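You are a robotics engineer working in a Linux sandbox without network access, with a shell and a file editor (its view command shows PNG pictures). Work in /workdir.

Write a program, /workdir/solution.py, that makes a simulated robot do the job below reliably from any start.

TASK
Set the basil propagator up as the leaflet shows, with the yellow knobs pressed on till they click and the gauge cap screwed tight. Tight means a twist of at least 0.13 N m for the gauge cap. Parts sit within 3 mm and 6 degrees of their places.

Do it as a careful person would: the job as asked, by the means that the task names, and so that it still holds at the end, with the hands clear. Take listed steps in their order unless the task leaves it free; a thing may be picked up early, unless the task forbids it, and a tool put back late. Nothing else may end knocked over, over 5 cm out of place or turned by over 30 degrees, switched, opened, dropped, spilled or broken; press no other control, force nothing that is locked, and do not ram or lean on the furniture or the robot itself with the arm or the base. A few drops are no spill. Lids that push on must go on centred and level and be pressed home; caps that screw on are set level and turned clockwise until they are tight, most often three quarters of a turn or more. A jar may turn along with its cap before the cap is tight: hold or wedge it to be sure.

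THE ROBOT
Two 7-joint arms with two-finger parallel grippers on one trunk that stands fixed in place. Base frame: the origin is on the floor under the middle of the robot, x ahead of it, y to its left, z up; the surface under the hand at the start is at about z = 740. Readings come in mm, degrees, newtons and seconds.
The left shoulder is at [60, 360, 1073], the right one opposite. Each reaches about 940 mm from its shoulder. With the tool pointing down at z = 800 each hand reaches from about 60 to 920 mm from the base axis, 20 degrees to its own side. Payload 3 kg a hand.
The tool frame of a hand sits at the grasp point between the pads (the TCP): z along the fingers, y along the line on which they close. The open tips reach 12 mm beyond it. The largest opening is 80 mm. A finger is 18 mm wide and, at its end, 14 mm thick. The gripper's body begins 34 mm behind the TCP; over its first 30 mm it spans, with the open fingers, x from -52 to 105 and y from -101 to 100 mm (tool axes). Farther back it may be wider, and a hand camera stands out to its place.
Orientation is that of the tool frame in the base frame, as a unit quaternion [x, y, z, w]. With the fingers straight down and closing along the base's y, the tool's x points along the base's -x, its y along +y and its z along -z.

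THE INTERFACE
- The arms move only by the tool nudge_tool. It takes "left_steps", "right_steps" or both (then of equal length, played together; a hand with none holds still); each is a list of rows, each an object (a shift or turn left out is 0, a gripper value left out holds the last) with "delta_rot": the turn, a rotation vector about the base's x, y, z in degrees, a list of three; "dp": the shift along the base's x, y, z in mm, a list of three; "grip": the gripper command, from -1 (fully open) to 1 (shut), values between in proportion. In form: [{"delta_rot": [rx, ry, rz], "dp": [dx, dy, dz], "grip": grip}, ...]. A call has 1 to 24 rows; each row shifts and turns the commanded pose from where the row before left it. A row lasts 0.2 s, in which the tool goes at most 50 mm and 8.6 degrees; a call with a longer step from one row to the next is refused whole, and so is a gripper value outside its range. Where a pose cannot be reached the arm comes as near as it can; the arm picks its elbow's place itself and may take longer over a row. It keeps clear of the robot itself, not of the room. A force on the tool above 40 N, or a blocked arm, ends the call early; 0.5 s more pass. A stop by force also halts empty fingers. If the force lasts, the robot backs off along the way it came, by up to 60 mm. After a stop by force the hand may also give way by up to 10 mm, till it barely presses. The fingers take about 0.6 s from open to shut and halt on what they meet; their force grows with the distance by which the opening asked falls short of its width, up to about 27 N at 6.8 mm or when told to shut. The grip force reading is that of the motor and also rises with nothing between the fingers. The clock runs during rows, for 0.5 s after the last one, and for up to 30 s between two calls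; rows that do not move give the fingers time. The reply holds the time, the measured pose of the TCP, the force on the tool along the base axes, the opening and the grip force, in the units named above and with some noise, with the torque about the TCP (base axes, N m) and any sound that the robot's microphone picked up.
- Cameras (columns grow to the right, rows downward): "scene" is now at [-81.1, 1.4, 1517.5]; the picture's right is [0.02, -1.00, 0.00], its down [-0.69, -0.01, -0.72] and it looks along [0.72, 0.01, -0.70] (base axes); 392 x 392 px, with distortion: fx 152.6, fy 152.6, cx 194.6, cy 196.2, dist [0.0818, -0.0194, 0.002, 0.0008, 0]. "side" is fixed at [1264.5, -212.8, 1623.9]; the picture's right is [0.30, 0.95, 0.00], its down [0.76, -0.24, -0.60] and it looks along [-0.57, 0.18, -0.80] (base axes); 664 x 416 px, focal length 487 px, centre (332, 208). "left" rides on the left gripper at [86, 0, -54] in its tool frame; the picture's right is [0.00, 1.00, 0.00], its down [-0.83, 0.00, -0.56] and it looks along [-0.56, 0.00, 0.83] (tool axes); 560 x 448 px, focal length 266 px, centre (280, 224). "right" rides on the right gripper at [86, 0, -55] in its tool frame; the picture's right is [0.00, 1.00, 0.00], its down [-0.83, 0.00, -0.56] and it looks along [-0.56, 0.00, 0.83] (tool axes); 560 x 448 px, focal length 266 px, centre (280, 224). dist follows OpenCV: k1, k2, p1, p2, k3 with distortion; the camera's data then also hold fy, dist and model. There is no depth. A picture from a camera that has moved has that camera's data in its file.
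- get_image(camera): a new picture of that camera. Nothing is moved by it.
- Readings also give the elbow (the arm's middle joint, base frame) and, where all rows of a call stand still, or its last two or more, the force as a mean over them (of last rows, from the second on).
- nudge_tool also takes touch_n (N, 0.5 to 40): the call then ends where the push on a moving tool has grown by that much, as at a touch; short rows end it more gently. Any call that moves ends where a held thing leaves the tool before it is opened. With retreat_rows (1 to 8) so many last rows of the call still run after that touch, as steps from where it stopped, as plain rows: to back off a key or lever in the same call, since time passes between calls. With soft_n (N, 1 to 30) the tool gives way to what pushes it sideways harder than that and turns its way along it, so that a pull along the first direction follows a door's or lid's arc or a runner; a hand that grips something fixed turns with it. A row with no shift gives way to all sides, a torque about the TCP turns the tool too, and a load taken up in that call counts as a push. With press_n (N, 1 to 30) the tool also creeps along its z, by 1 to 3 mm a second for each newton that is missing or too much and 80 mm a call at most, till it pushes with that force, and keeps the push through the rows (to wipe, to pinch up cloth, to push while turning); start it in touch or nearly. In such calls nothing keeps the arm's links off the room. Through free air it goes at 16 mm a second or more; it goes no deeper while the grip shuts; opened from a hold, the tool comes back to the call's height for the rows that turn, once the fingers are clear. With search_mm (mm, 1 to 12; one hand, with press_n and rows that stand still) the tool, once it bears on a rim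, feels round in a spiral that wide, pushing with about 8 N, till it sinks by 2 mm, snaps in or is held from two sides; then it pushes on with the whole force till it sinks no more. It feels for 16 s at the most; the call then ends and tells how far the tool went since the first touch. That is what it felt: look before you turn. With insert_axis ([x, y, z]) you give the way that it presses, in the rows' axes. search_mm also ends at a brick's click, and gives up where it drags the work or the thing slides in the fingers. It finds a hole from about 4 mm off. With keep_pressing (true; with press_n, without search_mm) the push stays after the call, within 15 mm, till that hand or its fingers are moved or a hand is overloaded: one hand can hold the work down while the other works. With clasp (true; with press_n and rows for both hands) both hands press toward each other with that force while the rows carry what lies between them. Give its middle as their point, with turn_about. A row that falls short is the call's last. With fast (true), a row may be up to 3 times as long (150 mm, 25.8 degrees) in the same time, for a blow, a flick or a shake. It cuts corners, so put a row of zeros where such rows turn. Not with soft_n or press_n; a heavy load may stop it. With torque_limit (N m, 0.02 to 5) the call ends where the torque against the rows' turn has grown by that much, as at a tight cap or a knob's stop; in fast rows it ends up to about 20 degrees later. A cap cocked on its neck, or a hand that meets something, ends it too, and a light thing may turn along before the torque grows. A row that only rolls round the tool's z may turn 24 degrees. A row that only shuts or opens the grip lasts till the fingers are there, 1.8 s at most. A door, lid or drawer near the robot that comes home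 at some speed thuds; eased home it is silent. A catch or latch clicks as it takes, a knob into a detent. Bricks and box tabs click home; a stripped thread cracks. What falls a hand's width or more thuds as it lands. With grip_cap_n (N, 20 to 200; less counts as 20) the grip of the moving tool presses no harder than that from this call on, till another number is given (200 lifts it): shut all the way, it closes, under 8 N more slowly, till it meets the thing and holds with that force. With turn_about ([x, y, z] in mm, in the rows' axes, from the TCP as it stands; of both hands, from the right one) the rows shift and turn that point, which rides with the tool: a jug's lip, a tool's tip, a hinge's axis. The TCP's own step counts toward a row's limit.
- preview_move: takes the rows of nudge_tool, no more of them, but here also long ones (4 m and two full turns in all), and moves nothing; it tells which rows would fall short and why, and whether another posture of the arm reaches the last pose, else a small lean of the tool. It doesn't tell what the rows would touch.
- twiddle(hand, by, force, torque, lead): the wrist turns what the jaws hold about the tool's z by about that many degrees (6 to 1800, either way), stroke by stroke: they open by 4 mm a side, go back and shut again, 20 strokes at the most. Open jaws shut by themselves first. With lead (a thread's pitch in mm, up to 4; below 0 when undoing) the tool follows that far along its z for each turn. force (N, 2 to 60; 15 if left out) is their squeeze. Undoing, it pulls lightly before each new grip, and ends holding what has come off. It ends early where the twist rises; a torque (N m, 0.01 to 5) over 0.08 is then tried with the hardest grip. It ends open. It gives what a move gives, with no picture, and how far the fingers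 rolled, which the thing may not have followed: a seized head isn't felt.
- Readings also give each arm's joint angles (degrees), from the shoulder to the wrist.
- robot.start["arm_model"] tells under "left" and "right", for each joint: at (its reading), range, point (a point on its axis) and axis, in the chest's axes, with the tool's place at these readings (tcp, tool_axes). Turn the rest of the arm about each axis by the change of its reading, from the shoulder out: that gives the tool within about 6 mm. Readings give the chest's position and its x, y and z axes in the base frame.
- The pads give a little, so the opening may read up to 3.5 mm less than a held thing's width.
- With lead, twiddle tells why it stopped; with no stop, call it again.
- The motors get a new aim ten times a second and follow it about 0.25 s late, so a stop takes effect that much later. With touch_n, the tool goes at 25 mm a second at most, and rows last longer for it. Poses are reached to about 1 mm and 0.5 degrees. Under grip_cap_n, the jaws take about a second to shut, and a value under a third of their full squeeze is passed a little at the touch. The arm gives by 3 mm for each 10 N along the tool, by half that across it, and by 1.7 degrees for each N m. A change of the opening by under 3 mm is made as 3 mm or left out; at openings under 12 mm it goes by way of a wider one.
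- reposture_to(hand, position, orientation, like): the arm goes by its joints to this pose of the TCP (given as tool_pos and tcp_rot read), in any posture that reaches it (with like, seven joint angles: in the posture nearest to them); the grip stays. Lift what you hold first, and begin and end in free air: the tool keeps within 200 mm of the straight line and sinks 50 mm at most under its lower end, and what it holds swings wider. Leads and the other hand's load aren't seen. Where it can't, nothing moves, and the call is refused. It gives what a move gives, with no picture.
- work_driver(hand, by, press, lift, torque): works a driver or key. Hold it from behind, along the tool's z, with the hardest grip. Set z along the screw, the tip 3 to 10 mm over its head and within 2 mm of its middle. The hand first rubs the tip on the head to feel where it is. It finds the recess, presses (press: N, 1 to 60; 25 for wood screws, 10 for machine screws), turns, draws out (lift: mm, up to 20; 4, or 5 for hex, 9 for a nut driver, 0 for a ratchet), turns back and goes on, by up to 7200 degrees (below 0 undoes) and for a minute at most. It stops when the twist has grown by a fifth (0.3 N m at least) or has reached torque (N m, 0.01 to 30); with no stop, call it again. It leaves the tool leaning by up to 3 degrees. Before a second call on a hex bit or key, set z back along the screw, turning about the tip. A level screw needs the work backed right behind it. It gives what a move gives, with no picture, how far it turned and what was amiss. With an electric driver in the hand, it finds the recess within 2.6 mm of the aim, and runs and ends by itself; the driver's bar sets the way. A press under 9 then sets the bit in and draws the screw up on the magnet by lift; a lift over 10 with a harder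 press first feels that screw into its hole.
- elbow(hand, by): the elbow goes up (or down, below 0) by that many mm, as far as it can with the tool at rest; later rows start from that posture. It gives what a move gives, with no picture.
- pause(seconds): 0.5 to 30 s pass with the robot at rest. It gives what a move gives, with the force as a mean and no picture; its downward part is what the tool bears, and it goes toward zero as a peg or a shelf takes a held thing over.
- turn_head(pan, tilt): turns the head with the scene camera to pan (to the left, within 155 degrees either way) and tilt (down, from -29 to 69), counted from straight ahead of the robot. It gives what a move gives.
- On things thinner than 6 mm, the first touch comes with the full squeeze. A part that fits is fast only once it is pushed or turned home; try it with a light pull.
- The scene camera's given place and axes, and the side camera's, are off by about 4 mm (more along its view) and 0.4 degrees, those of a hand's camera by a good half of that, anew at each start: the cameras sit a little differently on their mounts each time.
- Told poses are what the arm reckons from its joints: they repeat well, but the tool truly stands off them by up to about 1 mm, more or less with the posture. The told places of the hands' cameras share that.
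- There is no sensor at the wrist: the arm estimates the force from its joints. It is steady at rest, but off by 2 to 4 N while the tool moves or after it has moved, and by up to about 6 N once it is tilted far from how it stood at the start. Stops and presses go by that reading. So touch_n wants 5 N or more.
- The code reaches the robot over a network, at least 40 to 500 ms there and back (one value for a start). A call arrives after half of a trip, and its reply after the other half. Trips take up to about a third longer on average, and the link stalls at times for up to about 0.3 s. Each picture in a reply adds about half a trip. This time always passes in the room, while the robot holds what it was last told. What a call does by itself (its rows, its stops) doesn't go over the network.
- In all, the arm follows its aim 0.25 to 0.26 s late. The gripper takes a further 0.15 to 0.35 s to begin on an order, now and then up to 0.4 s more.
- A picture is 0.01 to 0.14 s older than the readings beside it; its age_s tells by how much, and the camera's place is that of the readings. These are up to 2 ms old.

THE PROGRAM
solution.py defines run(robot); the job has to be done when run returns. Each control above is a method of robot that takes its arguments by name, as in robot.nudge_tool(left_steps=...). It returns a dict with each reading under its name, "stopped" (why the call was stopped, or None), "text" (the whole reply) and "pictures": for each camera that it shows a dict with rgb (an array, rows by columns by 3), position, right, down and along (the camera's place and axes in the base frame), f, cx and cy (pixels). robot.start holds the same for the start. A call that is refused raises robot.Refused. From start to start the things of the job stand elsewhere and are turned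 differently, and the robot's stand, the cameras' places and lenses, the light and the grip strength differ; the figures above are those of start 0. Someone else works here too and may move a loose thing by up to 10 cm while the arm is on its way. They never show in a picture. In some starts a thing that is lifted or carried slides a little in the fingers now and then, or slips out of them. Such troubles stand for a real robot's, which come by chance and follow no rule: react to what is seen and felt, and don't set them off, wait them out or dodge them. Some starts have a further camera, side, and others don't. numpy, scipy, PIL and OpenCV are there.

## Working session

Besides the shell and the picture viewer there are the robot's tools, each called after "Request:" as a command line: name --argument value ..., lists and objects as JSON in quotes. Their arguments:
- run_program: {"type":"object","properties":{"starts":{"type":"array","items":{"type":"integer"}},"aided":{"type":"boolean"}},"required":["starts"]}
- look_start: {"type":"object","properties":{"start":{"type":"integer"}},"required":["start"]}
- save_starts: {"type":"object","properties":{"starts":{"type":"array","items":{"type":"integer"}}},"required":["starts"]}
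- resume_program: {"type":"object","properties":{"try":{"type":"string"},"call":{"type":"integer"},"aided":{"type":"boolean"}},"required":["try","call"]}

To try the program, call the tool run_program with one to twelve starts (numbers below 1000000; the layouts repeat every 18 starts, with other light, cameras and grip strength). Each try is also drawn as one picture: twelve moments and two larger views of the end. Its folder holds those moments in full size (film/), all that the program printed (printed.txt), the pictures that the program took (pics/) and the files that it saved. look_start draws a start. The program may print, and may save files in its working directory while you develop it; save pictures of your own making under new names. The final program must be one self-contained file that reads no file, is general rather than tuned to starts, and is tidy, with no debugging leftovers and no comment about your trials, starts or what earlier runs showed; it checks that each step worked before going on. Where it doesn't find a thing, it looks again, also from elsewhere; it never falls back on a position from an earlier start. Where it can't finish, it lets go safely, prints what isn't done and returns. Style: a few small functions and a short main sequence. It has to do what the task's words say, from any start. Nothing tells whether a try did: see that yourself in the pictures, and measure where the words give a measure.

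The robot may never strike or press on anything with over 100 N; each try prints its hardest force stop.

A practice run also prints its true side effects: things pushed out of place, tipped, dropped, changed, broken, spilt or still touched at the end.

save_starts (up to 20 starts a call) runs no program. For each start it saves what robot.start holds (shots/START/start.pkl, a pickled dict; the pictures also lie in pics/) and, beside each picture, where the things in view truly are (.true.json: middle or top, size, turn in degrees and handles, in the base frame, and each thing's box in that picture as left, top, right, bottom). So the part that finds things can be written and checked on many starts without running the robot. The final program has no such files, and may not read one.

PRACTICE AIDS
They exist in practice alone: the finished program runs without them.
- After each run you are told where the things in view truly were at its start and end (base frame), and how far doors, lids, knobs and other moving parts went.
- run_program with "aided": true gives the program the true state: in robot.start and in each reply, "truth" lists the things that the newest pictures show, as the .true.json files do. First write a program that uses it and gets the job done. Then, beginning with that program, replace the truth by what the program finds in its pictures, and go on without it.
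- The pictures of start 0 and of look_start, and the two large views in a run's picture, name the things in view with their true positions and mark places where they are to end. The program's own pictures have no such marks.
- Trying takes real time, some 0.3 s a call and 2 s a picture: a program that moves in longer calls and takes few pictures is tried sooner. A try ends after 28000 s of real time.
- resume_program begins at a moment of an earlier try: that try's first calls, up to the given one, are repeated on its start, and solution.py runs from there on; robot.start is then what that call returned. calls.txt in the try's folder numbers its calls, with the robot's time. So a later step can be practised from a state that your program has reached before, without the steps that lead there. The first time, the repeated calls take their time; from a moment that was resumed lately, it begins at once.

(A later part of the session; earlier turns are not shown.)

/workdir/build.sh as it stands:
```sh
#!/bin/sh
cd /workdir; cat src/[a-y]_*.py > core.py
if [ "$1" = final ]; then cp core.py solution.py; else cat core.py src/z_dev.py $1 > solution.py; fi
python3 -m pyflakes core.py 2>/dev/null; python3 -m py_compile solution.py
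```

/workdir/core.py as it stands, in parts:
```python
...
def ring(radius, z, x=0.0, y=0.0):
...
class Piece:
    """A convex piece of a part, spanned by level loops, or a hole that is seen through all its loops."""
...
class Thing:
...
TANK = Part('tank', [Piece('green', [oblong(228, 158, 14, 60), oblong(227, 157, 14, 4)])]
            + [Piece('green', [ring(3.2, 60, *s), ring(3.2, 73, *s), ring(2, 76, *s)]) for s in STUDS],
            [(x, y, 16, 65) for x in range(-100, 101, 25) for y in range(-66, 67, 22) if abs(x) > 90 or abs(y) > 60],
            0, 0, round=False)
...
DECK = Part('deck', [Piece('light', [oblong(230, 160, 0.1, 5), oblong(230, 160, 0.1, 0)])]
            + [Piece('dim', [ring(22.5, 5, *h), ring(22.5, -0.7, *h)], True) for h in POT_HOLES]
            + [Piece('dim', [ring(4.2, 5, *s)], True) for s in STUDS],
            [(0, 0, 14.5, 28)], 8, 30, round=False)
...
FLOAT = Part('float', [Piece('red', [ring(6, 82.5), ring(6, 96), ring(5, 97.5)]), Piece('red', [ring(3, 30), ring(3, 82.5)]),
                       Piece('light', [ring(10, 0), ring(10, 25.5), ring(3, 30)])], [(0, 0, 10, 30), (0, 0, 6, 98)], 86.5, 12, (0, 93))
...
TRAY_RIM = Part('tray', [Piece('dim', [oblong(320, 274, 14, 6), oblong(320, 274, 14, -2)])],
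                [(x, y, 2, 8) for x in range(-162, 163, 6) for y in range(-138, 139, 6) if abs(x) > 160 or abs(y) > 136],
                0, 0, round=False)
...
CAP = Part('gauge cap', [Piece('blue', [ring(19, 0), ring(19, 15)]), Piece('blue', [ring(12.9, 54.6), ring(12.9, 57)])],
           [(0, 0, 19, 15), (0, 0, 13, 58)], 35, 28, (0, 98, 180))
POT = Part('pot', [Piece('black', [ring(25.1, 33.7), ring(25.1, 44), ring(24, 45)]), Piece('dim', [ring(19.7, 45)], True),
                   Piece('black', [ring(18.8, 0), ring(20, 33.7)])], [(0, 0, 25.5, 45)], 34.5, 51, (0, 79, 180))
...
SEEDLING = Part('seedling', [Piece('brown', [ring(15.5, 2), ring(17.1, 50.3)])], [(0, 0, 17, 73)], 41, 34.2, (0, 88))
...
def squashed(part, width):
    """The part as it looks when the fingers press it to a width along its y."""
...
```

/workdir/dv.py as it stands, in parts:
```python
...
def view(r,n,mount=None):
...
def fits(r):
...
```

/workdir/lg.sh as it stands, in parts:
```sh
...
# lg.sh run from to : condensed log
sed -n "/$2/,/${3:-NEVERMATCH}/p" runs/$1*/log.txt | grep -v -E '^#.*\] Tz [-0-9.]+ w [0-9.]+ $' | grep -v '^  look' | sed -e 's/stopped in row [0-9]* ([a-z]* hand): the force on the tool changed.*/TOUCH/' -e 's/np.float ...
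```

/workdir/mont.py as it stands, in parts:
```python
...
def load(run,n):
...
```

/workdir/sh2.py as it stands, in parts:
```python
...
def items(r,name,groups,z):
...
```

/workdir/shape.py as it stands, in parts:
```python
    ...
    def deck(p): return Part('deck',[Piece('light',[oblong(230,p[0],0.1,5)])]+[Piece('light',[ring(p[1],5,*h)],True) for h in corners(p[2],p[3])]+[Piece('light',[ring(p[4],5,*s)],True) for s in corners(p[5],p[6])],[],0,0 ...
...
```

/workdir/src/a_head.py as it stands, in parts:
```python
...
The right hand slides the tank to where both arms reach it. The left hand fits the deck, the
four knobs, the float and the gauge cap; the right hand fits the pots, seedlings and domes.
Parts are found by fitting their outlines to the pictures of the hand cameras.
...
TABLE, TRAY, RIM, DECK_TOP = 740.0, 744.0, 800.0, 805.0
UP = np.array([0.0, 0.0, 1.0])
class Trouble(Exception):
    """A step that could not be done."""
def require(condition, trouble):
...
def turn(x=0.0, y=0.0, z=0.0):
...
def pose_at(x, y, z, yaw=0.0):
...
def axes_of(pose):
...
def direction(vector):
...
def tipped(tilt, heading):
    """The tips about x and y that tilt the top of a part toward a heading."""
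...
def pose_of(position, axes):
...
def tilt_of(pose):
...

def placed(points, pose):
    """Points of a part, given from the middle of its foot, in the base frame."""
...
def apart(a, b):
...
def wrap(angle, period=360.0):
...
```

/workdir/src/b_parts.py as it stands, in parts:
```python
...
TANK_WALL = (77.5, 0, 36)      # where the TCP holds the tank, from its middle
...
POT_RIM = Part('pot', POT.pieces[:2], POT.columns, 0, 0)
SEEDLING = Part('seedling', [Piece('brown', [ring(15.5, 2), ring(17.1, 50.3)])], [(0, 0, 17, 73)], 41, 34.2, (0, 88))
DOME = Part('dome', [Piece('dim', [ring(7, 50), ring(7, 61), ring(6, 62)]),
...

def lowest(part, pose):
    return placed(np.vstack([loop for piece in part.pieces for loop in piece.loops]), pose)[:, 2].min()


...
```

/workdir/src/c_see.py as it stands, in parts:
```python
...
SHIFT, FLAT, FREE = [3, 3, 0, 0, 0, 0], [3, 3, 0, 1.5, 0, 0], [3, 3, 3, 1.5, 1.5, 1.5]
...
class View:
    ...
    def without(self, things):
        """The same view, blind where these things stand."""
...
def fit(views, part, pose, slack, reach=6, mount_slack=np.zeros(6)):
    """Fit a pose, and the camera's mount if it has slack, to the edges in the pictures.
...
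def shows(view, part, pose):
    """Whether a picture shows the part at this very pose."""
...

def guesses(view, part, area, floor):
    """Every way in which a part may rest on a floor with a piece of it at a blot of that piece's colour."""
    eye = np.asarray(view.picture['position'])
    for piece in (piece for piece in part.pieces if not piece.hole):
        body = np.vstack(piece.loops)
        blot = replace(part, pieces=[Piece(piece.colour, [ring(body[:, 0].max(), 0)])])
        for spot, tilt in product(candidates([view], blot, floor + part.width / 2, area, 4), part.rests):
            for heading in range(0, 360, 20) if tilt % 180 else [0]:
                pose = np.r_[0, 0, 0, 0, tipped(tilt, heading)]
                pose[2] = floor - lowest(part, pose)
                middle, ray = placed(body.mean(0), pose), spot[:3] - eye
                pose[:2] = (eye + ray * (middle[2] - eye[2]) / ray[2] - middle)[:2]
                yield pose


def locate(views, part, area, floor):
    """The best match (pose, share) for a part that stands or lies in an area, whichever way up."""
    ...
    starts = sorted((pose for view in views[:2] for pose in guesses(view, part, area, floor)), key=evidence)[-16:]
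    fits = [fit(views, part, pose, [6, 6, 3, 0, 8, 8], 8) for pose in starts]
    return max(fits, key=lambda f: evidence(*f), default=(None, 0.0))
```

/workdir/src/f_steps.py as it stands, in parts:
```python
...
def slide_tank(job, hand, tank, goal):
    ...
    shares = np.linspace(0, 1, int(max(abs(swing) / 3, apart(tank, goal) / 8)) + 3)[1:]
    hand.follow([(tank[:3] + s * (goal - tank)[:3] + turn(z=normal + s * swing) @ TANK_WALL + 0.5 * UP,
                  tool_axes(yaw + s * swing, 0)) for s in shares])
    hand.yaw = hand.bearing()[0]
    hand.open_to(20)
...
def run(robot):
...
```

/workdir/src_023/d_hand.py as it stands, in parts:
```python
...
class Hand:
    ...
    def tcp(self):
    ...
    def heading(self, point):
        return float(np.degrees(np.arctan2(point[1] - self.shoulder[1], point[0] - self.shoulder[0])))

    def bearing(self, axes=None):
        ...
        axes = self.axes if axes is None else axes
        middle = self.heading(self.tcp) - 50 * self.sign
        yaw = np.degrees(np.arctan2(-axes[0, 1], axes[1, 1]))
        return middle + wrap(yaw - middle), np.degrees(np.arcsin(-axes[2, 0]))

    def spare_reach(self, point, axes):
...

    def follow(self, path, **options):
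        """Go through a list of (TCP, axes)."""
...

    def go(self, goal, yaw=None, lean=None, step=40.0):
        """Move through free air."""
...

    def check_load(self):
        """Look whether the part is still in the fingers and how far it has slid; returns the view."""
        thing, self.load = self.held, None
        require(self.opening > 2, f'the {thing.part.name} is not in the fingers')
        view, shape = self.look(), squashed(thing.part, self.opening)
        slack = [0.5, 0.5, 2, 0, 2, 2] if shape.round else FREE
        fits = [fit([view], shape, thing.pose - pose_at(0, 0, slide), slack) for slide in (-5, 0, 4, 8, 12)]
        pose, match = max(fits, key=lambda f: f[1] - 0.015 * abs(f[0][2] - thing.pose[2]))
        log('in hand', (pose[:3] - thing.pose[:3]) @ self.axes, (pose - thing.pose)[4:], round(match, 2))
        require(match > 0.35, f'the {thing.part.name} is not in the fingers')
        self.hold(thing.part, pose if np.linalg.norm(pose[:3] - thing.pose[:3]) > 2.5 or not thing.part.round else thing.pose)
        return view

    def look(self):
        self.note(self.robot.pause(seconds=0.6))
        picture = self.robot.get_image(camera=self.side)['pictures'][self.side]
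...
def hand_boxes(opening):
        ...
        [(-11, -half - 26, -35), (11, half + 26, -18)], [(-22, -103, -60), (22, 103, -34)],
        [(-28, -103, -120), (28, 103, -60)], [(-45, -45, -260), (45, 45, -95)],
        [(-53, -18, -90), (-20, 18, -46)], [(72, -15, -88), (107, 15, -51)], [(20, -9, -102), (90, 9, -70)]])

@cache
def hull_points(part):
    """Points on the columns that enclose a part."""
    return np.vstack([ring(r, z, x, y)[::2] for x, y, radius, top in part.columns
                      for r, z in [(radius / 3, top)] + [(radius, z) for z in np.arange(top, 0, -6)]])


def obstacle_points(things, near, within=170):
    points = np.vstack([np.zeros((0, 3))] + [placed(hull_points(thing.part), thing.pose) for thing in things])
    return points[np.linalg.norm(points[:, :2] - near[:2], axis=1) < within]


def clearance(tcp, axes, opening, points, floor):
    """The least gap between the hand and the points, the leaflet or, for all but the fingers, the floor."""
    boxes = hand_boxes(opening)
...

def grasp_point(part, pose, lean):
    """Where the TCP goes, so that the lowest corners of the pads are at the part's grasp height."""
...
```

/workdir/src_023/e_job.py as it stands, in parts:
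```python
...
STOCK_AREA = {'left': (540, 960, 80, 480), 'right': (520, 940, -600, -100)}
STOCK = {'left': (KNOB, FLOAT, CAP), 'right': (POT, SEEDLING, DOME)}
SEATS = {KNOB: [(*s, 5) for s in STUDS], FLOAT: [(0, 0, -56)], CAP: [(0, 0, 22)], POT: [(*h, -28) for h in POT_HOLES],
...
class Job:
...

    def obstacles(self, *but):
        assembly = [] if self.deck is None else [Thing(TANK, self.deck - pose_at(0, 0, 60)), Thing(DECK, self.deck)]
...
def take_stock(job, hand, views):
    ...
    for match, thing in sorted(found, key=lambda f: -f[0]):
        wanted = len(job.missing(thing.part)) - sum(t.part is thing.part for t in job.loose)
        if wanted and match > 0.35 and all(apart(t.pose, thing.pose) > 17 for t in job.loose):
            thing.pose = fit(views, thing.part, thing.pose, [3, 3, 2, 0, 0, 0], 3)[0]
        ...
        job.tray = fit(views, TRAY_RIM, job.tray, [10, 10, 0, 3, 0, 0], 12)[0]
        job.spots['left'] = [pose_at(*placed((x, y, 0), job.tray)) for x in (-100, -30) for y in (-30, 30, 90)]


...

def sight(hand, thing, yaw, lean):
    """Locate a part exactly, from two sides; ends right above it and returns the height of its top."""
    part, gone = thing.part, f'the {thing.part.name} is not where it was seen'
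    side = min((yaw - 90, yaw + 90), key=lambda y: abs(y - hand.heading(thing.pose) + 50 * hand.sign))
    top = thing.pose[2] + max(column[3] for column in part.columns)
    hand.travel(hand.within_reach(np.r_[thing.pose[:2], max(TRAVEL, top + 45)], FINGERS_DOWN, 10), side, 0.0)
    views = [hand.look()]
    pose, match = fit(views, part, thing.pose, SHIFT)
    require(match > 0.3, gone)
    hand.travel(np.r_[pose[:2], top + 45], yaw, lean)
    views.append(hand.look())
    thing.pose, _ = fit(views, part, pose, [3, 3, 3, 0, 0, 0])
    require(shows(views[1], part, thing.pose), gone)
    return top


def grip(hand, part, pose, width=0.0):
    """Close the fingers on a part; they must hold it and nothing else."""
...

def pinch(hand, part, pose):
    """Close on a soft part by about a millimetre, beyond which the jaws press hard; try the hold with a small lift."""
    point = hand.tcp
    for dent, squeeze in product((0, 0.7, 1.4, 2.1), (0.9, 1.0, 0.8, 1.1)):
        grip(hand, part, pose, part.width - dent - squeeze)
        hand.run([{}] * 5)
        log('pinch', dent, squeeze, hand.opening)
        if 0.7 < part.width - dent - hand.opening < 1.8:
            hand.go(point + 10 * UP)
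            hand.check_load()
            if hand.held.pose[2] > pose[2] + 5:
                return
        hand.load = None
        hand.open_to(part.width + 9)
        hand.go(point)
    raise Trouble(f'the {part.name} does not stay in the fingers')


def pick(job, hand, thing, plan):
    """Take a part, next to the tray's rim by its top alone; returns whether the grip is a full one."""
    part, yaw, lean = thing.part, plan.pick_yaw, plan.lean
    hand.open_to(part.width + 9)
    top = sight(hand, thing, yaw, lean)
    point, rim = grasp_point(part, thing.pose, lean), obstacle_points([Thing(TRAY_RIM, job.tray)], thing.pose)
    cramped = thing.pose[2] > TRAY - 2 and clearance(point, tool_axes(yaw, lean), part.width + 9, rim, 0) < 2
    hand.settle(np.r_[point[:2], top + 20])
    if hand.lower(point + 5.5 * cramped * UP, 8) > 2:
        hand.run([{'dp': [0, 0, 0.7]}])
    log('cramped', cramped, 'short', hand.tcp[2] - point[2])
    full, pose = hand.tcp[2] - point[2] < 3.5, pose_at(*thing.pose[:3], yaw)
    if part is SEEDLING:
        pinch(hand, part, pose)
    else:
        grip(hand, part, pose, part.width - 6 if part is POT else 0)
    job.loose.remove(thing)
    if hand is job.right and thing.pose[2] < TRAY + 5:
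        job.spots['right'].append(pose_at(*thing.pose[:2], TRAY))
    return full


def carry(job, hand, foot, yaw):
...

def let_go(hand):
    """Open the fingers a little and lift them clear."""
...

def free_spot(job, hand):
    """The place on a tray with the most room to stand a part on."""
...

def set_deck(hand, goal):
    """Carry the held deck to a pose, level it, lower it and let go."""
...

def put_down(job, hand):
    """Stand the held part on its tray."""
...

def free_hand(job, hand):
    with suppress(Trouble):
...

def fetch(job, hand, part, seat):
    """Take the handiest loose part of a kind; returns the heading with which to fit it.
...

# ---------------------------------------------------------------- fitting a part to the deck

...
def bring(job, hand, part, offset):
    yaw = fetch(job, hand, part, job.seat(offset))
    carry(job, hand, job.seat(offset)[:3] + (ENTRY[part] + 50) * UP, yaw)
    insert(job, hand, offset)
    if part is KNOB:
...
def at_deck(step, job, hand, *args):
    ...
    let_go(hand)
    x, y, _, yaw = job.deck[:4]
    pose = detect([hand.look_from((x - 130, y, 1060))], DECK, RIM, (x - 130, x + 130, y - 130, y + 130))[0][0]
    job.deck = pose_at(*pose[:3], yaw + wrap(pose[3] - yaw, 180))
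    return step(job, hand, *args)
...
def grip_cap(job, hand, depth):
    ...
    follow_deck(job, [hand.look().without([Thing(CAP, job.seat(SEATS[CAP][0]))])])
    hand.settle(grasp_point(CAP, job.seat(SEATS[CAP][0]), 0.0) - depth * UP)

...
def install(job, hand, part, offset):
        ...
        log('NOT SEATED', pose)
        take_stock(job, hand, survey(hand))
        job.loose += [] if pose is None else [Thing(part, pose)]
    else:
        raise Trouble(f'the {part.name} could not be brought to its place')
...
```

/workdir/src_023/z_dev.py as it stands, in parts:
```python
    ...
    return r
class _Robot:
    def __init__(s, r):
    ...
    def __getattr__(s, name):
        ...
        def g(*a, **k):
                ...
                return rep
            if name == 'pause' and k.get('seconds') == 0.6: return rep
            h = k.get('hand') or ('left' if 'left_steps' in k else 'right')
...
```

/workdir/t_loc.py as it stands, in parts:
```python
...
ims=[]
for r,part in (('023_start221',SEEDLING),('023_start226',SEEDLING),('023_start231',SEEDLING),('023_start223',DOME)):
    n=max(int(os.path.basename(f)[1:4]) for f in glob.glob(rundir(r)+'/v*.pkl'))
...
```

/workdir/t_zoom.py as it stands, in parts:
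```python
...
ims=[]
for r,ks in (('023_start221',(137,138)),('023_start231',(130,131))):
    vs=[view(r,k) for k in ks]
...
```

```bash
cd /workdir; cat > t_sh.py <<'EOF'
from dv import *
sets=[]
for r,ks,p in (('023_start221',(137,138),[614.9,-329,759.5,0,-88,-1]),('023_start231',(130,131),[603.9,-364,759.5,0,79,38]),('023_start226',(127,128),[582,-281,759.5,0,-88,-4])):
    sets.append(([view(r,k) for k in ks],np.array(p,float)))
plug=Piece('brown',[ring(14.7,0.5),ring(16.9,50)])
models={'old':SEEDLING,'new':replace(SEEDLING,pieces=[plug]),'stem':replace(SEEDLING,pieces=[plug,Piece('green',[ring(1.2,52),ring(1.2,64)])]),
 'leaf':replace(SEEDLING,pieces=[plug,Piece('green',[ring(4,64),ring(4,69)])])}
for name,P in models.items():
    out=[]
    for vs,p in sets:
        for use in (vs,vs[:1],vs[1:]):
            top=placed((0,0,50),p); q=np.r_[top,0,-p[4:]]
            a,b=(fit(use,P,s,[6,6,2,0,3,3],8)[1] for s in (p,q))
            out.append(f'{a:.2f}/{b:.2f}')
    print(name,*out)
# upright fits in the runs
import collections
R=collections.defaultdict(list)
for r in ('023_start219','023_start221','023_start227','023_start228','023_start232','023_start233'):
    for ns,name,start,pose,m,mount in fits(r):
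        if name=='seedling' and m>0.4 and (len(ns)==2 or pose[2]>800):
            vs=[view(r,n,mount) for n in ns]
            kind='hand' if pose[2]>800 else 'tray'
            for k,P in models.items():
                f=fit(vs,P,pose,[0.5,0.5,2,0,2,2] if kind=='hand' else [3,3,3,0,0,0]); R[kind,k].append(np.r_[f[1]*100,f[0][:3]-pose[:3],f[0][2]-744])
for k,v in R.items():
    v=np.array(v); print(k,len(v),'mean',v.mean(0),'min',v.min(0),'max',v.max(0))
EOF
python3 t_sh.py | sed 's/np.float64//g'
```

```text
old 0.79/0.59 1.00/0.57 0.96/0.71 0.55/0.59 0.94/0.70 0.61/0.63 0.75/0.68 0.80/0.51 0.92/0.96
new 0.89/0.56 1.00/0.72 0.97/0.68 0.71/0.62 0.94/0.65 0.93/0.66 0.93/0.74 0.97/0.60 0.94/0.94
stem 0.84/0.47 0.99/0.60 0.88/0.58 0.63/0.52 0.79/0.54 0.90/0.56 0.86/0.59 0.94/0.47 0.79/0.73
leaf 0.78/0.47 0.92/0.60 0.86/0.59 0.60/0.52 0.80/0.54 0.86/0.56 0.77/0.62 0.92/0.47 0.84/0.78
('tray', 'old') 100 mean [85.9  0.  -0.  -0.  -0.1] min [76.7 -0.8 -0.1 -0.3 -2.1] max [91.3  0.4  0.   0.6  3.1]
('tray', 'new') 100 mean [85.1 -0.  -0.   0.1  0. ] min [78.5 -0.7 -0.1 -0.4 -1.9] max [91.1  0.5  0.   0.8  3.3]
('tray', 'stem') 100 mean [76.7  0.  -0.   0.1  0. ] min [68.3 -0.6 -0.1 -0.5 -2.1] max [84.9  0.7  0.1  0.7  3.3]
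('tray', 'leaf') 100 mean [72.3 -0.  -0.   0.3  0.1] min [66.6 -0.8 -0.1 -0.5 -1.8] max [77.4  0.6  0.1  1.2  3.4]
('hand', 'old') 169 mean [ 75.4   0.1   0.1   0.3 107.8] min [38.1 -0.6 -0.6 -3.  74.2] max [ 99.1   0.7   0.6   8.7 130.6]
('hand', 'new') 169 mean [ 76.4  -0.1   0.    0.9 108.3] min [37.3 -1.2 -1.1 -2.7 74.8] max [ 99.1   0.5   0.6   8.6 131.4]
('hand', 'stem') 169 mean [ 70.4  -0.4  -0.    1.  108.5] min [24.3 -1.5 -1.5 -2.5 75. ] max [ 89.9   0.5   0.8   5.8 131.5]
('hand', 'leaf') 169 mean [ 59.   -0.2   0.    0.8 108.2] min [27.2 -1.3 -1.6 -3.1 76.5] max [ 78.3   1.1   0.9   5.  131. ]
```

```bash
cd /workdir; cat > ed.py <<'EOF'
def sub(path, old, new, n=1):
    path='src/'+path if not path.startswith(('src/','x/')) else path
    s=open(path).read()
    assert s.count(old)>=1, (path, old)
    s=s.replace(old,new) if n==0 else s.replace(old,new,n)
    open(path,'w').write(s)
def between(path, a, b, new):
    """replace from the start of a up to the start of b (or the end)"""
    path='src/'+path
    s=open(path).read()
    i=s.index(a); j=len(s) if b is None else s.index(b,i+1)
    open(path,'w').write(s[:i]+new+s[j:])
EOF
python3 - <<'EOF'
from ed import *
sub('b_parts.py',"[ring(15.5, 2), ring(17.1, 50.3)]","[ring(14.7, 0.5), ring(16.9, 50)]")
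sub('b_parts.py','''def lowest(part, pose):
    return placed(np.vstack([loop for piece in part.pieces for loop in piece.loops]), pose)[:, 2].min()
''','''def points_of(part):
    return np.vstack([loop for piece in part.pieces for loop in piece.loops])


def lowest(part, pose):
    return placed(points_of(part), pose)[:, 2].min()


def middle(part, pose):
    return placed((0, 0, points_of(part)[:, 2].max() / 2), pose)


def tipping_angle(part):
    points = points_of(part)
    return direction((points[:, 2].max() / 2, points[points[:, 2] < 1, 0].max()))


def resting(part, axes, spot):
    """The pose of a part that is turned as `axes` tells and touches the floor with its middle over a spot."""
    pose = pose_of((0, 0, 0), axes)
    return pose_of(spot[:3] - np.r_[middle(part, pose)[:2], lowest(part, pose)], axes)
''')
between('c_see.py','def guesses(','def locate(','''def guesses(view, part, area, floor):
    """Every way in which a part may rest on a floor with a piece of it at a blot of that piece's colour."""
    eye = np.asarray(view.picture['position'])
    poses = [resting(part, turn(*tipped(tilt, heading)), floor * UP)
             for tilt in part.rests for heading in (range(0, 360, 20) if tilt % 180 else [0])]
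    for piece in (piece for piece in part.pieces if not piece.hole):
        body = np.vstack(piece.loops)
        blot = replace(part, pieces=[Piece(piece.colour, [ring(body[:, 0].max(), 0)])])
        for spot, pose in product(candidates([view], blot, floor + part.width / 2, area, 4), poses):
            centre, ray = placed(body.mean(0), pose), spot[:3] - eye
            yield pose + pose_at(*(eye + ray * (centre[2] - eye[2]) / ray[2] - centre))


''')
sub('c_see.py','''    fits = [fit(views, part, pose, [6, 6, 3, 0, 8, 8], 8) for pose in starts]
''','''    fits = [fit(views, part, pose, [6, 6, 2, 0, 3, 3], 8) for pose in starts]
''')

# ---- hand
sub('d_hand.py','''        return float(np.degrees(np.arctan2(point[1] - self.shoulder[1], point[0] - self.shoulder[0])))
''','''        return direction(point[:2] - self.shoulder[:2])
''')
sub('d_hand.py','''        middle = self.heading(self.tcp) - 50 * self.sign
        yaw = np.degrees(np.arctan2(-axes[0, 1], axes[1, 1]))
        return middle + wrap(yaw - middle), np.degrees(np.arcsin(-axes[2, 0]))
''','''        return self.unwound(direction(axes[:, 1]) - 90, self.tcp), np.degrees(np.arcsin(-axes[2, 0]))

    def unwound(self, yaw, point):
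        centre = self.heading(point) - 50 * self.sign
        return centre + wrap(yaw - centre)
''')
between('d_hand.py','    def follow(self','    def go(self','''    def rows(self, path):
        """The rows that lead through a list of (TCP, axes)."""
        path = [(self.tcp, self.axes)] + path
        return [{'dp': (b - a).tolist(), 'delta_rot': Rotation.from_matrix(s @ r.T).as_rotvec(degrees=True).tolist()}
                for (a, r), (b, s) in zip(path, path[1:])]

    def path(self, start, end, shares):
        """Poses between two (x, y, z, yaw, lean); the way bends inward where the arm is too short."""
        ways = [start + share * (end - start) for share in shares]
        return [(self.within_reach(way[:3], tool_axes(*way[3:])), tool_axes(*way[3:])) for way in ways]

    def reaches(self, point, yaw, lean):
        """Whether the joints allow a pose, coming from above."""
        start, end = np.r_[self.tcp[:2], TRAVEL, self.bearing()], np.r_[point[:2], TRAVEL, yaw, lean]
        rows = self.rows(self.path(start, end, np.linspace(0, 1, 12)) + [(point, tool_axes(yaw, lean))])
        text = self.robot.preview_move(**{f'{self.side}_steps': rows})['text']
        log('preview', point, yaw, lean, text[:200])
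        return 'every row is in reach' in text

    def move(self, goal, yaw=None, lean=None, step=40.0, **options):
        """Go straight to a pose, easing in and out."""
        start = np.r_[self.tcp, self.bearing()]
        end = np.r_[goal, self.yaw if yaw is None else yaw, self.lean if lean is None else lean]
        count = int(1.6 * max(np.linalg.norm((end - start)[:3]) / step, np.linalg.norm((end - start)[3:]) / 7.5)) + 1
        self.yaw, self.lean = end[3:]
        path = self.path(start, end, (1 - np.cos(np.pi * np.arange(1, count + 1) / count)) / 2)
        stopped = self.run(self.rows(path), **options)
        return self.move(goal, step=step, **options) if stopped and SLIP in stopped else stopped

''')
sub('f_steps.py','''    hand.follow([(tank[:3] + s * (goal - tank)[:3] + turn(z=normal + s * swing) @ TANK_WALL + 0.5 * UP,
                  tool_axes(yaw + s * swing, 0)) for s in shares])
''','''    hand.run(hand.rows([(tank[:3] + s * (goal - tank)[:3] + turn(z=normal + s * swing) @ TANK_WALL + 0.5 * UP,
                         tool_axes(yaw + s * swing, 0)) for s in shares]))
''')
EOF
grep -n "follow(" src/*.py; grep -rh "left the tool" runs/023*/log.txt | cut -c1-420 | head -8
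```

```text
#645 1062.5 nudge r n18  [670.7, -42.4, 969.2] F [-2.3, -0.7, 1.8] Tz 0.04 w 0.0 stopped in row 13 (right hand): the held thing left the tool; the commanded pose is now the measured one
#351 527.3 nudge l n6  [860.2, 189.4, 917.5] F [-0.3, 0.4, -2.0] Tz -0.07 w 0.0 stopped in row 5 (left hand): the held thing left the tool; the commanded pose is now the measured one
```

```bash
cd /workdir; python3 - <<'EOF'
from ed import *
between('d_hand.py','    def check_load(self):','    def look(self):','''    def check_load(self):
        """Look whether the part is still in the fingers and how far it has slid; returns the view."""
        thing, self.load = self.held, None
        require(self.opening > 2, f'the {thing.part.name} is not in the fingers')
        view, shape = self.look(), squashed(thing.part, self.opening)
        slack = [0.5, 0.5, 2, 0, 2, 2] if shape.round else FREE
        fits = [fit([view], shape, thing.pose - pose_at(0, 0, slide), slack) for slide in (-5, 0, 4, 8, 12)]
        pose, match = max(fits, key=lambda f: f[1] - 0.015 * abs(f[0][2] - thing.pose[2]))
        log('in hand', (pose[:3] - thing.pose[:3]) @ self.axes, (pose - thing.pose)[4:], round(match, 2))
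        slid = match > 0.35 and (np.linalg.norm(pose[:3] - thing.pose[:3]) > 2.5 or not shape.round)
        self.hold(thing.part, pose if slid else thing.pose)
        require(match > 0.35, f'the {thing.part.name} is not seen in the fingers')
        return view

''')
sub('d_hand.py','''[(-45, -45, -260), (45, 45, -95)],
        [(-53,''','''[(-45, -45, -150), (45, 45, -95)],
        [(-60, -60, -270), (60, 60, -150)], [(-53,''')
between('d_hand.py','@cache','def clearance(','''@cache
def hull_points(part):
    """Points on the columns that enclose a part."""
    return np.vstack([ring(r, z, x, y)[::2] for x, y, radius, top in part.columns
                      for r, z in [(radius / 3, top)] + [(radius, z) for z in np.linspace(0, top, int(top / 6) + 2)]])


def obstacle_points(things, near, within=170):
    points = np.vstack([np.zeros((0, 3))] + [placed(hull_points(thing.part), thing.pose) for thing in things])
    return points[np.linalg.norm(points[:, :2] - near[:2], axis=1) < within]


''')
between('d_hand.py','def grasp_point(',None,'''def grasp_point(part, pose, axes):
    """Where the TCP goes, so that the pads reach down the part to its grasp height and stay off the floor."""
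    top = axes_of(pose)[:, 2]
    depth = 5 * np.hypot(top[0], top[1]) * axes[:, 2]
    pads = np.array([(x, 0, z) for x in (-9, 9) for z in (-10, 12)]) @ axes.T
    point = pose[:3] + (part.grasp - ((pads - depth) @ top).min()) * top - depth
    return point + max(0, lowest(part, pose) + 1.5 - point[2] - pads[:, 2].min()) * UP


def grasps(hand, part, pose, lean, things):
    """The headings with which the leaning hand reaches a part at `pose`, as (merit, gap, yaw).

    The tray's rim counts for less, since it only makes the grip shallow."""
    things = [t for t in things if not (t.part is POT and apart(t.pose, pose) < 5 or t.part is TANK and pose[2] > RIM - 40 and upright(pose))]
    hard, soft = (obstacle_points([t for t in things if (t.part is TRAY_RIM) == rim], pose, 130 + 4 * abs(lean)) for rim in (False, True))
    floor = DECK_TOP if lowest(part, pose) > TRAY + 16 else TRAY + 8
    yaws = hand.yaws(pose)
    if not upright(pose) and tilt_of(pose) < 170:
        along = (hand.unwound(direction(end * axes_of(pose)[:, 2]), pose) for end in (1, -1))
        yaws = [yaw for yaw in along if yaws.min() <= yaw <= yaws.max()]
    options = [(-99.0, -99.0, 0.0)]
    for yaw in yaws:
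        axes = tool_axes(yaw, lean)
        tcp = grasp_point(part, pose, axes)
        if hand.spare_reach(tcp, axes) > 0:
            gap = clearance(tcp, axes, part.width + 9, hard, floor)
            room = min(gap, 4 + clearance(tcp, axes, part.width + 9, soft, floor))
            options.append((min(room, 7) + 0.15 * min(room, 14) - abs(yaw - hand.heading(pose)) / 60, gap, yaw))
    return options


@dataclass(order=True)
class Plan:
    merit: float
    gap: float
    lean: float
    pick_yaw: float
    place_yaw: float = 0.0


def plan_transfer(hand, part, source, target, things):
    """The most upright way to take a standing part from `source` to `target` with room for the hand."""
    plans = []
    for lean in (0, 6, -6, 12, -12, 18, -18, 23, 28):
        pick, place = (max(grasps(hand, part, pose, lean, things)) for pose in (source, target))
        merit = min(pick[0], place[0]) + 0.3 * (pick[0] + place[0]) - abs(lean) / 6
        plans.append(Plan(merit, min(pick[1], place[1]), lean, pick[2], place[2]))
    return max(plans)


def plan_rescue(hand, part, pose, things):
    """The way to take a fallen part from which the hand can turn it farthest toward upright."""
    plans = []
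    for lean in range(-50, 31, 5):
        for merit, gap, yaw in grasps(hand, part, pose, lean, things):
            top = axes_of(pose)[:, 2] @ tool_axes(yaw, lean)
            righted = direction((-top[2], -top[0]))     # the lean at which the part would be upright
            plans.append(Plan(merit - max(-60 - righted, righted - 30, 0) / 10, gap, lean, yaw))
    return next((p for p in sorted(plans, reverse=True)[:20]
                 if hand.reaches(grasp_point(part, pose, tool_axes(p.pick_yaw, p.lean)), p.pick_yaw, p.lean)), min(plans))


def puttings(hand, spot, things):
    """The ways to set the held part down at a spot, as (merit, TCP, yaw, lean).

    It is stood up if the hand can turn it far enough, else laid so that it can be stood up next time."""
    part, offset, turned = hand.load
    points, steady = obstacle_points(things, spot, 300), tipping_angle(part) / 2
    for lean in (lean for lean in hand.lean + np.arange(-120, 121, 4) if -66 < lean < 35):
        tilt = tilt_of(pose_of(spot[:3], tool_axes(0, lean) @ turned))
        if tilt > steady and abs(tilt - part.rests[1]) > 20:
            continue
        for yaw in hand.yaws(spot, 20):
            axes = tool_axes(yaw, lean)
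            pose = resting(part, axes @ turned, spot)
            tcp = pose[:3] - axes @ offset
            gap = clearance(tcp, axes, hand.opening + 11, points, TRAY + 8)
            if gap > 1.5 and hand.spare_reach(tcp, axes) > 10:
                merit = 30 - 6 * tilt / steady - abs(yaw - hand.yaw) / 100
                if tilt > steady:
                    foot = hand.unwound(direction(-axes_of(pose)[:, 2]), spot)
                    again = tool_axes(foot, 25)
                    gap = min(gap, clearance(grasp_point(part, pose, again), again, part.width + 9, points, TRAY + 8))
                    merit = -abs(tilt - part.rests[1]) / 5 - abs(foot - hand.heading(spot)) / 30
                yield merit + min(gap, 7) + 0.15 * min(gap, 20), tcp, yaw, lean

''')
sub('a_head.py','''def placed(''','''def upright(pose):
    return tilt_of(pose) < 8


def placed(''')

# ---- job
sub('e_job.py','''    def obstacles(self''','''    def wanting(self, part):
        return len(self.missing(part)) - sum(thing.part is part for thing in self.loose)

    def floor(self, point):
        return DECK_TOP if all(np.abs((point[:3] - self.deck[:3]) @ axes_of(self.deck))[:2] < (115, 80)) else TRAY

    def obstacles(self''')
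sub('e_job.py','''        wanted = len(job.missing(thing.part)) - sum(t.part is thing.part for t in job.loose)
        if wanted and match''','''        if job.wanting(thing.part) and match''')
sub('e_job.py','''        job.spots['left'] = [pose_at(*placed((x, y, 0), job.tray)) for x in (-100, -30) for y in (-30, 30, 90)]
''','''        job.spots['left'] = [placed((x, y, 0), job.tray) for x in (-100, -45, 10) for y in (-75, -25, 25, 75)]
    elif not job.spots['right']:
        job.spots['right'] = [np.r_[t.pose[:2], TRAY] for t in job.loose if t.part in parts]


def around(point, reach):
    return point[0] - reach, point[0] + reach, point[1] - reach, point[1] + reach


def examine(job, hand, part, spot):
    """Look at a spot from several sides; a part that is there, whichever way up, is noted. Returns whether it is."""
    floor, views = job.floor(spot), []
    for yaw in hand.heading(spot) + hand.sign * np.array([20, 90, -50, -120]):
        axes = tool_axes(yaw, 10)
        point = hand.within_reach(np.r_[spot[:2], max(TRAVEL, floor + 130)] - 30 * turn(z=yaw)[:, 0], axes, 10)
        if clearance(point, axes, hand.opening, np.zeros((0, 3)), floor) > 10:
            hand.travel(point, yaw, 10.0)
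            views.append(hand.look().without(job.loose + job.on_deck()))
    pose, match = locate(views, part, around(spot, 60), floor)
    if match > 0.45:
        job.loose.append(Thing(part, pose_at(*pose[:3]) if upright(pose) else pose))
    return match > 0.45


def search(job, hand, part):
    """Look all over the table for a part that has fallen or been moved; returns whether one was found."""
    for point in LOOKOUTS[hand.side] + [job.deck[:3] + (x, y * hand.sign, 230) for x, y in ROUND_THE_DECK]:
        view = hand.look_from(point, 0, 10).without(job.loose + job.on_deck())
        for floor, area in (TRAY, TABLE_AREA), (DECK_TOP, around(job.deck, 115)):
            pose, match = locate([view], part, area, floor)
            if match > 0.55 and examine(job, hand, part, middle(part, pose)):
                return True
    return False


def recount(job, hand, misplaced):
    """Strike off the parts that are no longer where they were, then search for all that are wanting."""
    views = survey(hand)
    for thing in [t for t in job.loose if t.part in STOCK[hand.side]]:
        pose, match = fit(views, thing.part, thing.pose, SHIFT, 3)
        if match < 0.35 or apart(pose, thing.pose) > 3:
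            job.loose.remove(thing)
    job.loose += misplaced
    for part in STOCK[hand.side]:
        while job.wanting(part) > 0 and search(job, hand, part):
            pass
''')
sub('e_job.py','''STOCK = {''','''ROUND_THE_DECK = [(-130, 130), (-160, 0), (40, 60), (-130, -130)]
TABLE_AREA = (520, 950, -560, 500)
STOCK = {''')
between('e_job.py','def sight(','def grip(','''def sight(hand, thing, yaw, lean):
    """Locate a part exactly, from two sides; ends right above it and returns the height of its top."""
    part, gone = thing.part, f'the {thing.part.name} is not where it was seen'
    side = min((yaw - 90, yaw + 90), key=lambda y: abs(y - hand.heading(thing.pose) + 50 * hand.sign))
    top = placed(hull_points(part), thing.pose)[:, 2].max()
    hand.travel(hand.within_reach(np.r_[middle(part, thing.pose)[:2], max(TRAVEL, top + 45)], FINGERS_DOWN, 10), side, 0.0)
    views = [hand.look()]
    pose, match = fit(views, part, thing.pose, SHIFT)
    require(match > 0.3, gone)
    hand.travel(np.r_[grasp_point(part, pose, tool_axes(yaw, lean))[:2], top + 45], yaw, lean)
    views.append(hand.look())
    thing.pose, _ = fit(views, part, pose, [3, 3, 3, 0, 0, 0])
    require(shows(views[1], part, thing.pose), gone)
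    return top


''')
between('e_job.py','def pinch(','def let_go(','''def pinch(hand, part, pose):
    """Close on a soft part by about a millimetre, beyond which the jaws press hard; try the hold with a small lift."""
    point = hand.tcp
    for dent, squeeze in product((0, 0.7, 1.4, 2.1), (0.9, 1.0, 0.8, 1.1)):
        grip(hand, part, pose, part.width - dent - squeeze)
        hand.run([{}] * 5)
        log('pinch', dent, squeeze, hand.opening)
        if 0.7 < part.width - dent - hand.opening < 1.8:
            hand.go(point + 10 * UP)
            hand.check_load()
            if hand.held.pose[2] > pose[2] + 5:
                return
        hand.load = None
        hand.open_to(part.width + 9)
        hand.go(point)
    raise Trouble(f'the {part.name} does not stay in the fingers')


def pick(job, hand, thing, plan):
    """Take a part, next to the tray's rim by its top alone; returns whether the grip is a full one."""
    part, yaw, lean = thing.part, plan.pick_yaw, plan.lean
    job.loose.remove(thing)
    hand.open_to(part.width + 9)
    top, axes = sight(hand, thing, yaw, lean), tool_axes(yaw, lean)
    point, rim = grasp_point(part, thing.pose, axes), obstacle_points([Thing(TRAY_RIM, job.tray)], thing.pose)
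    cramped = thing.pose[2] > TRAY - 2 and min(clearance(point, axes, part.width + w, rim, 0) for w in (0, 9)) < 2
    tips = point[2] + 12 * axes[2, 2] - 9 * abs(axes[2, 0])
    hand.settle(np.r_[point[:2], top + 20])
    if hand.lower(point + cramped * max(0, TRAY + 9 - tips) * UP, 8) > 2:
        hand.run([{'dp': [0, 0, 0.7]}])
    log('cramped', cramped, 'short', hand.tcp[2] - point[2])
    full, pose = hand.tcp[2] - point[2] < 3.5, np.r_[thing.pose[:3], yaw, thing.pose[4:]]
    if part is SEEDLING:
        pinch(hand, part, pose)
    else:
        grip(hand, part, pose, part.width - 6 if part is POT else 0)
    return full


def carry(job, hand, point, yaw, lean):
    """Take the held part over everything on the way till the TCP is at a point."""
    width = 115 + 3 * max(abs(lean), abs(hand.lean))
    top = max(obstacle_points(job.obstacles(), spot, width)[:, 2].max(initial=TRAY) for spot in np.linspace(hand.tcp, point, 12))
    hand.travel(point, yaw, lean, height=max(point[2], top + 25 + np.linalg.norm(hand.load[1])))


''')
between('e_job.py','def free_spot(','def set_deck(','')
between('e_job.py','def put_down(','def free_hand(','''def put_down(job, hand, away=None):
    """Set the held part down where its tray has most room, if asked away from a point, and see how it comes to rest."""
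    part, things, options = hand.held.part, job.obstacles(), []
    if part is DECK:
        return set_deck(hand, pose_at(*placed((-58, 0, 0), job.tray), job.tray[3] + 90))
    for spot in job.spots[hand.side]:
        near = obstacle_points([t for t in things if t.part is not TRAY_RIM], spot)
        room = np.linalg.norm(near[:, :2] - spot[:2], axis=1).min(initial=130)
        bonus = room - apart(spot, hand.shoulder) / 4 + (0 if away is None else min(apart(spot, away), 160))
        if room > 35:
            options += [(merit + bonus / 20, *way, spot) for merit, *way in puttings(hand, spot, things)]
    options.sort(key=lambda option: -option[0])
    best = next((option for option in options[:30] if hand.reaches(*option[1:4])), None)
    require(best, f'there is no room to put the {part.name} down')
    merit, point, yaw, lean, spot = best
    log('PUT', round(merit, 1), point, yaw, lean, spot)
    carry(job, hand, point + 25 * UP, yaw, lean)
    log('held at', hand.held.pose, tilt_of(hand.held.pose), 'short', hand.lower(point - 0.5 * UP))
    let_go(hand)
    return examine(job, hand, part, spot)


''')
between('e_job.py','def fetch(','# ---------------------------------------------------------------- fitting','''def plan_pick(job, hand, thing, target, ignored=()):
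    things = job.obstacles(thing, *ignored)
    if upright(thing.pose):
        return plan_transfer(hand, thing.part, thing.pose, target, things)
    return plan_rescue(hand, thing.part, thing.pose, things)


def in_the_way(job, hand, thing, seat, plan):
    """The loose parts that keep the hand from taking a part well."""
    others = [t for t in job.loose if t is not thing and not (t.part is thing.part and upright(t.pose) and upright(thing.pose))]
    free = plan_pick(job, hand, thing, seat, others) if plan.gap < 4 or plan.lean > 18 and upright(thing.pose) else plan
    axes = tool_axes(free.pick_yaw, free.lean)
    point = grasp_point(thing.part, thing.pose, axes)
    return [t for t in others if free.merit > plan.merit + 2
            and clearance(point, axes, thing.part.width + 9, obstacle_points([t], point), 0) < 7]


def fetch(job, hand, part, seat):
    """Take the handiest loose part of a kind; returns the heading with which to fit it.

    Parts in the way are put aside; one that has fallen or gives a shallow grip is put down and taken anew."""
    for _ in range(10):
        plans = {t: plan_pick(job, hand, t, seat) for t in job.loose if t.part is part}
        require(plans, f'no {part.name} is to be found')
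        wanted = max(plans, key=lambda t: (job.floor(t.pose), plans[t]))
        plans = {t: plan_pick(job, hand, t, t.pose) for t in in_the_way(job, hand, wanted, seat, plans[wanted])} or {wanted: plans[wanted]}
        thing = max(plans, key=plans.get)
        plan = plans[thing]
        log('FETCH', thing.part.name, np.array([plan.lean, plan.pick_yaw, plan.place_yaw, plan.gap]), thing.pose)
        require(plan.gap > -3, f'the {thing.part.name} cannot be reached')
        if pick(job, hand, thing, plan) and thing is wanted and upright(thing.pose):
            return plan.place_yaw
        put_down(job, hand, None if thing is wanted else wanted.pose)
    raise Trouble(f'the {part.name} gives no good grip')


''')
sub('e_job.py','''    carry(job, hand, job.seat(offset)[:3] + (ENTRY[part] + 50) * UP, yaw)
''','''    above = job.seat(offset)[:3] + (ENTRY[part] + 50) * UP
    carry(job, hand, above - tool_axes(yaw, hand.lean) @ hand.load[1], yaw, hand.lean)
''')
sub('e_job.py',"grasp_point(CAP, job.seat(SEATS[CAP][0]), 0.0)","grasp_point(CAP, job.seat(SEATS[CAP][0]), FINGERS_DOWN)")
sub('e_job.py','''        take_stock(job, hand, survey(hand))
        job.loose += [] if pose is None else [Thing(part, pose)]
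''','''        recount(job, hand, [] if pose is None else [Thing(part, pose)])
''')
sub('e_job.py','''    x, y, _, yaw = job.deck[:4]
    pose = detect([hand.look_from((x - 130, y, 1060))], DECK, RIM, (x - 130, x + 130, y - 130, y + 130))[0][0]
''','''    x, y, _, yaw = job.deck[:4]
    pose = detect([hand.look_from((x - 130, y, 1060))], DECK, RIM, around(job.deck, 130))[0][0]
''')
sub('z_dev.py','''class _Robot:''','''_locate = locate
def locate(views, part, *a, **k):
    _quiet[0] = True
    r = _locate(views, part, *a, **k)
    _quiet[0] = False
    log(f'  locate {part.name} v{[v.n for v in views]} floor {a[1]}', r[0], round(r[1], 2), '' if r[0] is None else f'tilt {tilt_of(r[0]):.0f} low {lowest(part, r[0]):.1f}')
    if r[0] is not None:
        _pk.dump(([v.n for v in views], part.name, r[0], r[0], r[1], views[0].mount.copy()), _FITS); _FITS.flush()
    return r
class _Robot:''')
sub('z_dev.py',"            if name == 'pause' and","            if name == 'preview_move': return rep\n            if name == 'pause' and")
EOF
./build.sh; cat x/e8.py | head -40; cat tp.py
```

```text
def _run(robot):
    R = robot._r
    R.nudge_tool(right_steps=[{'dp': [0, 0, -3]}] * 3)
    R.nudge_tool(right_steps=[{'grip': 1 - 43 / 40}])
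    R.nudge_tool(right_steps=[{'grip': 1 - 33.2 / 40}]); R.pause(seconds=2)
    ims = []
    for i in range(11):
        rep = R.nudge_tool(right_steps=[{'dp': [0, 0, 3]}] * 5)
        pic = R.get_image(camera='right')['pictures']['right']['rgb']
        ims.append(pic[::-1, ::-1, ::-1][:300, 180:380])
        log('LIFT', rep['clock'], rep['right_tool_pos'], rep['right_gripper_width'], rep['right_grip_force'], rep['stopped'], [l for l in rep['text'].splitlines() if 'heard' in l])
    cv2.imwrite('lift.png', np.hstack(ims))
from tv import *
import os,core
class Fake:
    start=pickle.load(open('shots/0/start.pkl','rb'))
L=Hand(Fake,'left');R=Hand(Fake,'right')
D=pickle.load(open('v/lay.pkl','rb'))
core.log=lambda *a:None
for l in range(18):
    kn,fl,cap=D[l]
    T=truth(l); d=[t for t in T if 'deck' in t['name']][0]; dk=d['centre']; pt=min([t['centre'] for t in T if 'pot' in t['name']])
    job=Job(Fake); job.deck=pose_at(min(dk[0]-22,pt[0]+28),dk[1]-288,800,90)
    job.tray=pose_at(*(fl+cap)[:2]/2-[118,0],744,0); job.spots["left"]=[pose_at(*placed((x,y,0),job.tray)) for x in (-100,-30) for y in (-30,30,90)]
    job.fixed=[Thing(HOLDER,fl)]
    job.loose=[Thing(KNOB,k-pose_at(0,0,4*(k[0]-job.tray[0]>163))) for k in kn]+[Thing(FLOAT,fl),Thing(CAP,cap)]
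    out=[]; H=[]
    def pick(job,hand,t,P):
        part=t.part; job.loose.remove(t); H.append(part)
        rim=clearance(grasp_point(part,t.pose,P.lean),tool_axes(P.pick_yaw,P.lean),part.width+9,obstacle_points([Thing(TRAY_RIM,job.tray)],t.pose),0)
        out.append(f'{part.name[0]} l{P.lean} y{P.pick_yaw:.0f}/{P.place_yaw:.0f} g{P.gap:.0f}'+(f' RIM{rim:.0f}' if rim<3 else '')); return True
    def put_down(job,hand):
        sp=free_spot(job,hand); out[-1]+=f' PARK{(sp[:2]-dk[:2]).astype(int)}'; job.loose.append(Thing(H[-1],sp))
    core.pick=pick; core.put_down=put_down; t0=time.time()
    for part in (KNOB,FLOAT,CAP):
        for o in sorted(SEATS[part], key=lambda o: -apart(job.seat(o), L.shoulder)):
            fetch(job,L,part,job.seat(o)); job.fitted.append((part,o))
    print(l,' | '.join(out),f'{time.time()-t0:.0f}s')
```

```bash
cd /workdir; cat > x/e9.py <<'EOF'

# practice harness: drops parts on purpose to exercise the recovery
DROP = {'knob': 0.6, 'float': 0.8, 'gauge cap': 0.8, 'pot': 0.4, 'seedling': 0.4, 'dome': 0.5}
_rng = np.random.default_rng()
_armed = [False]
_carry, _install, _fetch = carry, install, fetch
_ready = [False]
def fetch(*a):
    r = _fetch(*a); _ready[0] = True
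    return r
def carry(job, hand, point, yaw, lean):
    ready, _ready[0] = _ready[0], False
    if ready and _armed[0]:
        _armed[0] = False
        part = hand.held.part
        up = _rng.uniform(60, 100) if part is not FLOAT else 60
        hand.go(hand.tcp + up * UP)
        share = _rng.choice([0, 0, 0.15, 0.3])
        hand.go(np.r_[(hand.tcp + share * (point - hand.tcp))[:2], hand.tcp[2]], hand.yaw, float(np.clip(hand.lean + _rng.choice([-25, -12, 15]), -40, 25)))
        log('DROP', part.name, hand.held.pose)
        hand.load = None
        hand.open_to(hand.opening + 14)
        hand.run([{}] * 5)
        raise Trouble('dropped on purpose')
    return _carry(job, hand, point, yaw, lean)
def install(job, hand, part, offset):
    _armed[0] = _rng.random() < DROP[part.name]
    try:
        _install(job, hand, part, offset)
    except Trouble as t:
        log('GAVE UP', part.name, t); print('GAVE UP', part.name, t)
        free_hand(job, hand)
        job.fitted.append((part, offset))
        job.loose = [x for x in job.loose if x.part is not part or job.missing(part)]
EOF
./build.sh x/e9.py
```

```text
(no output)
```

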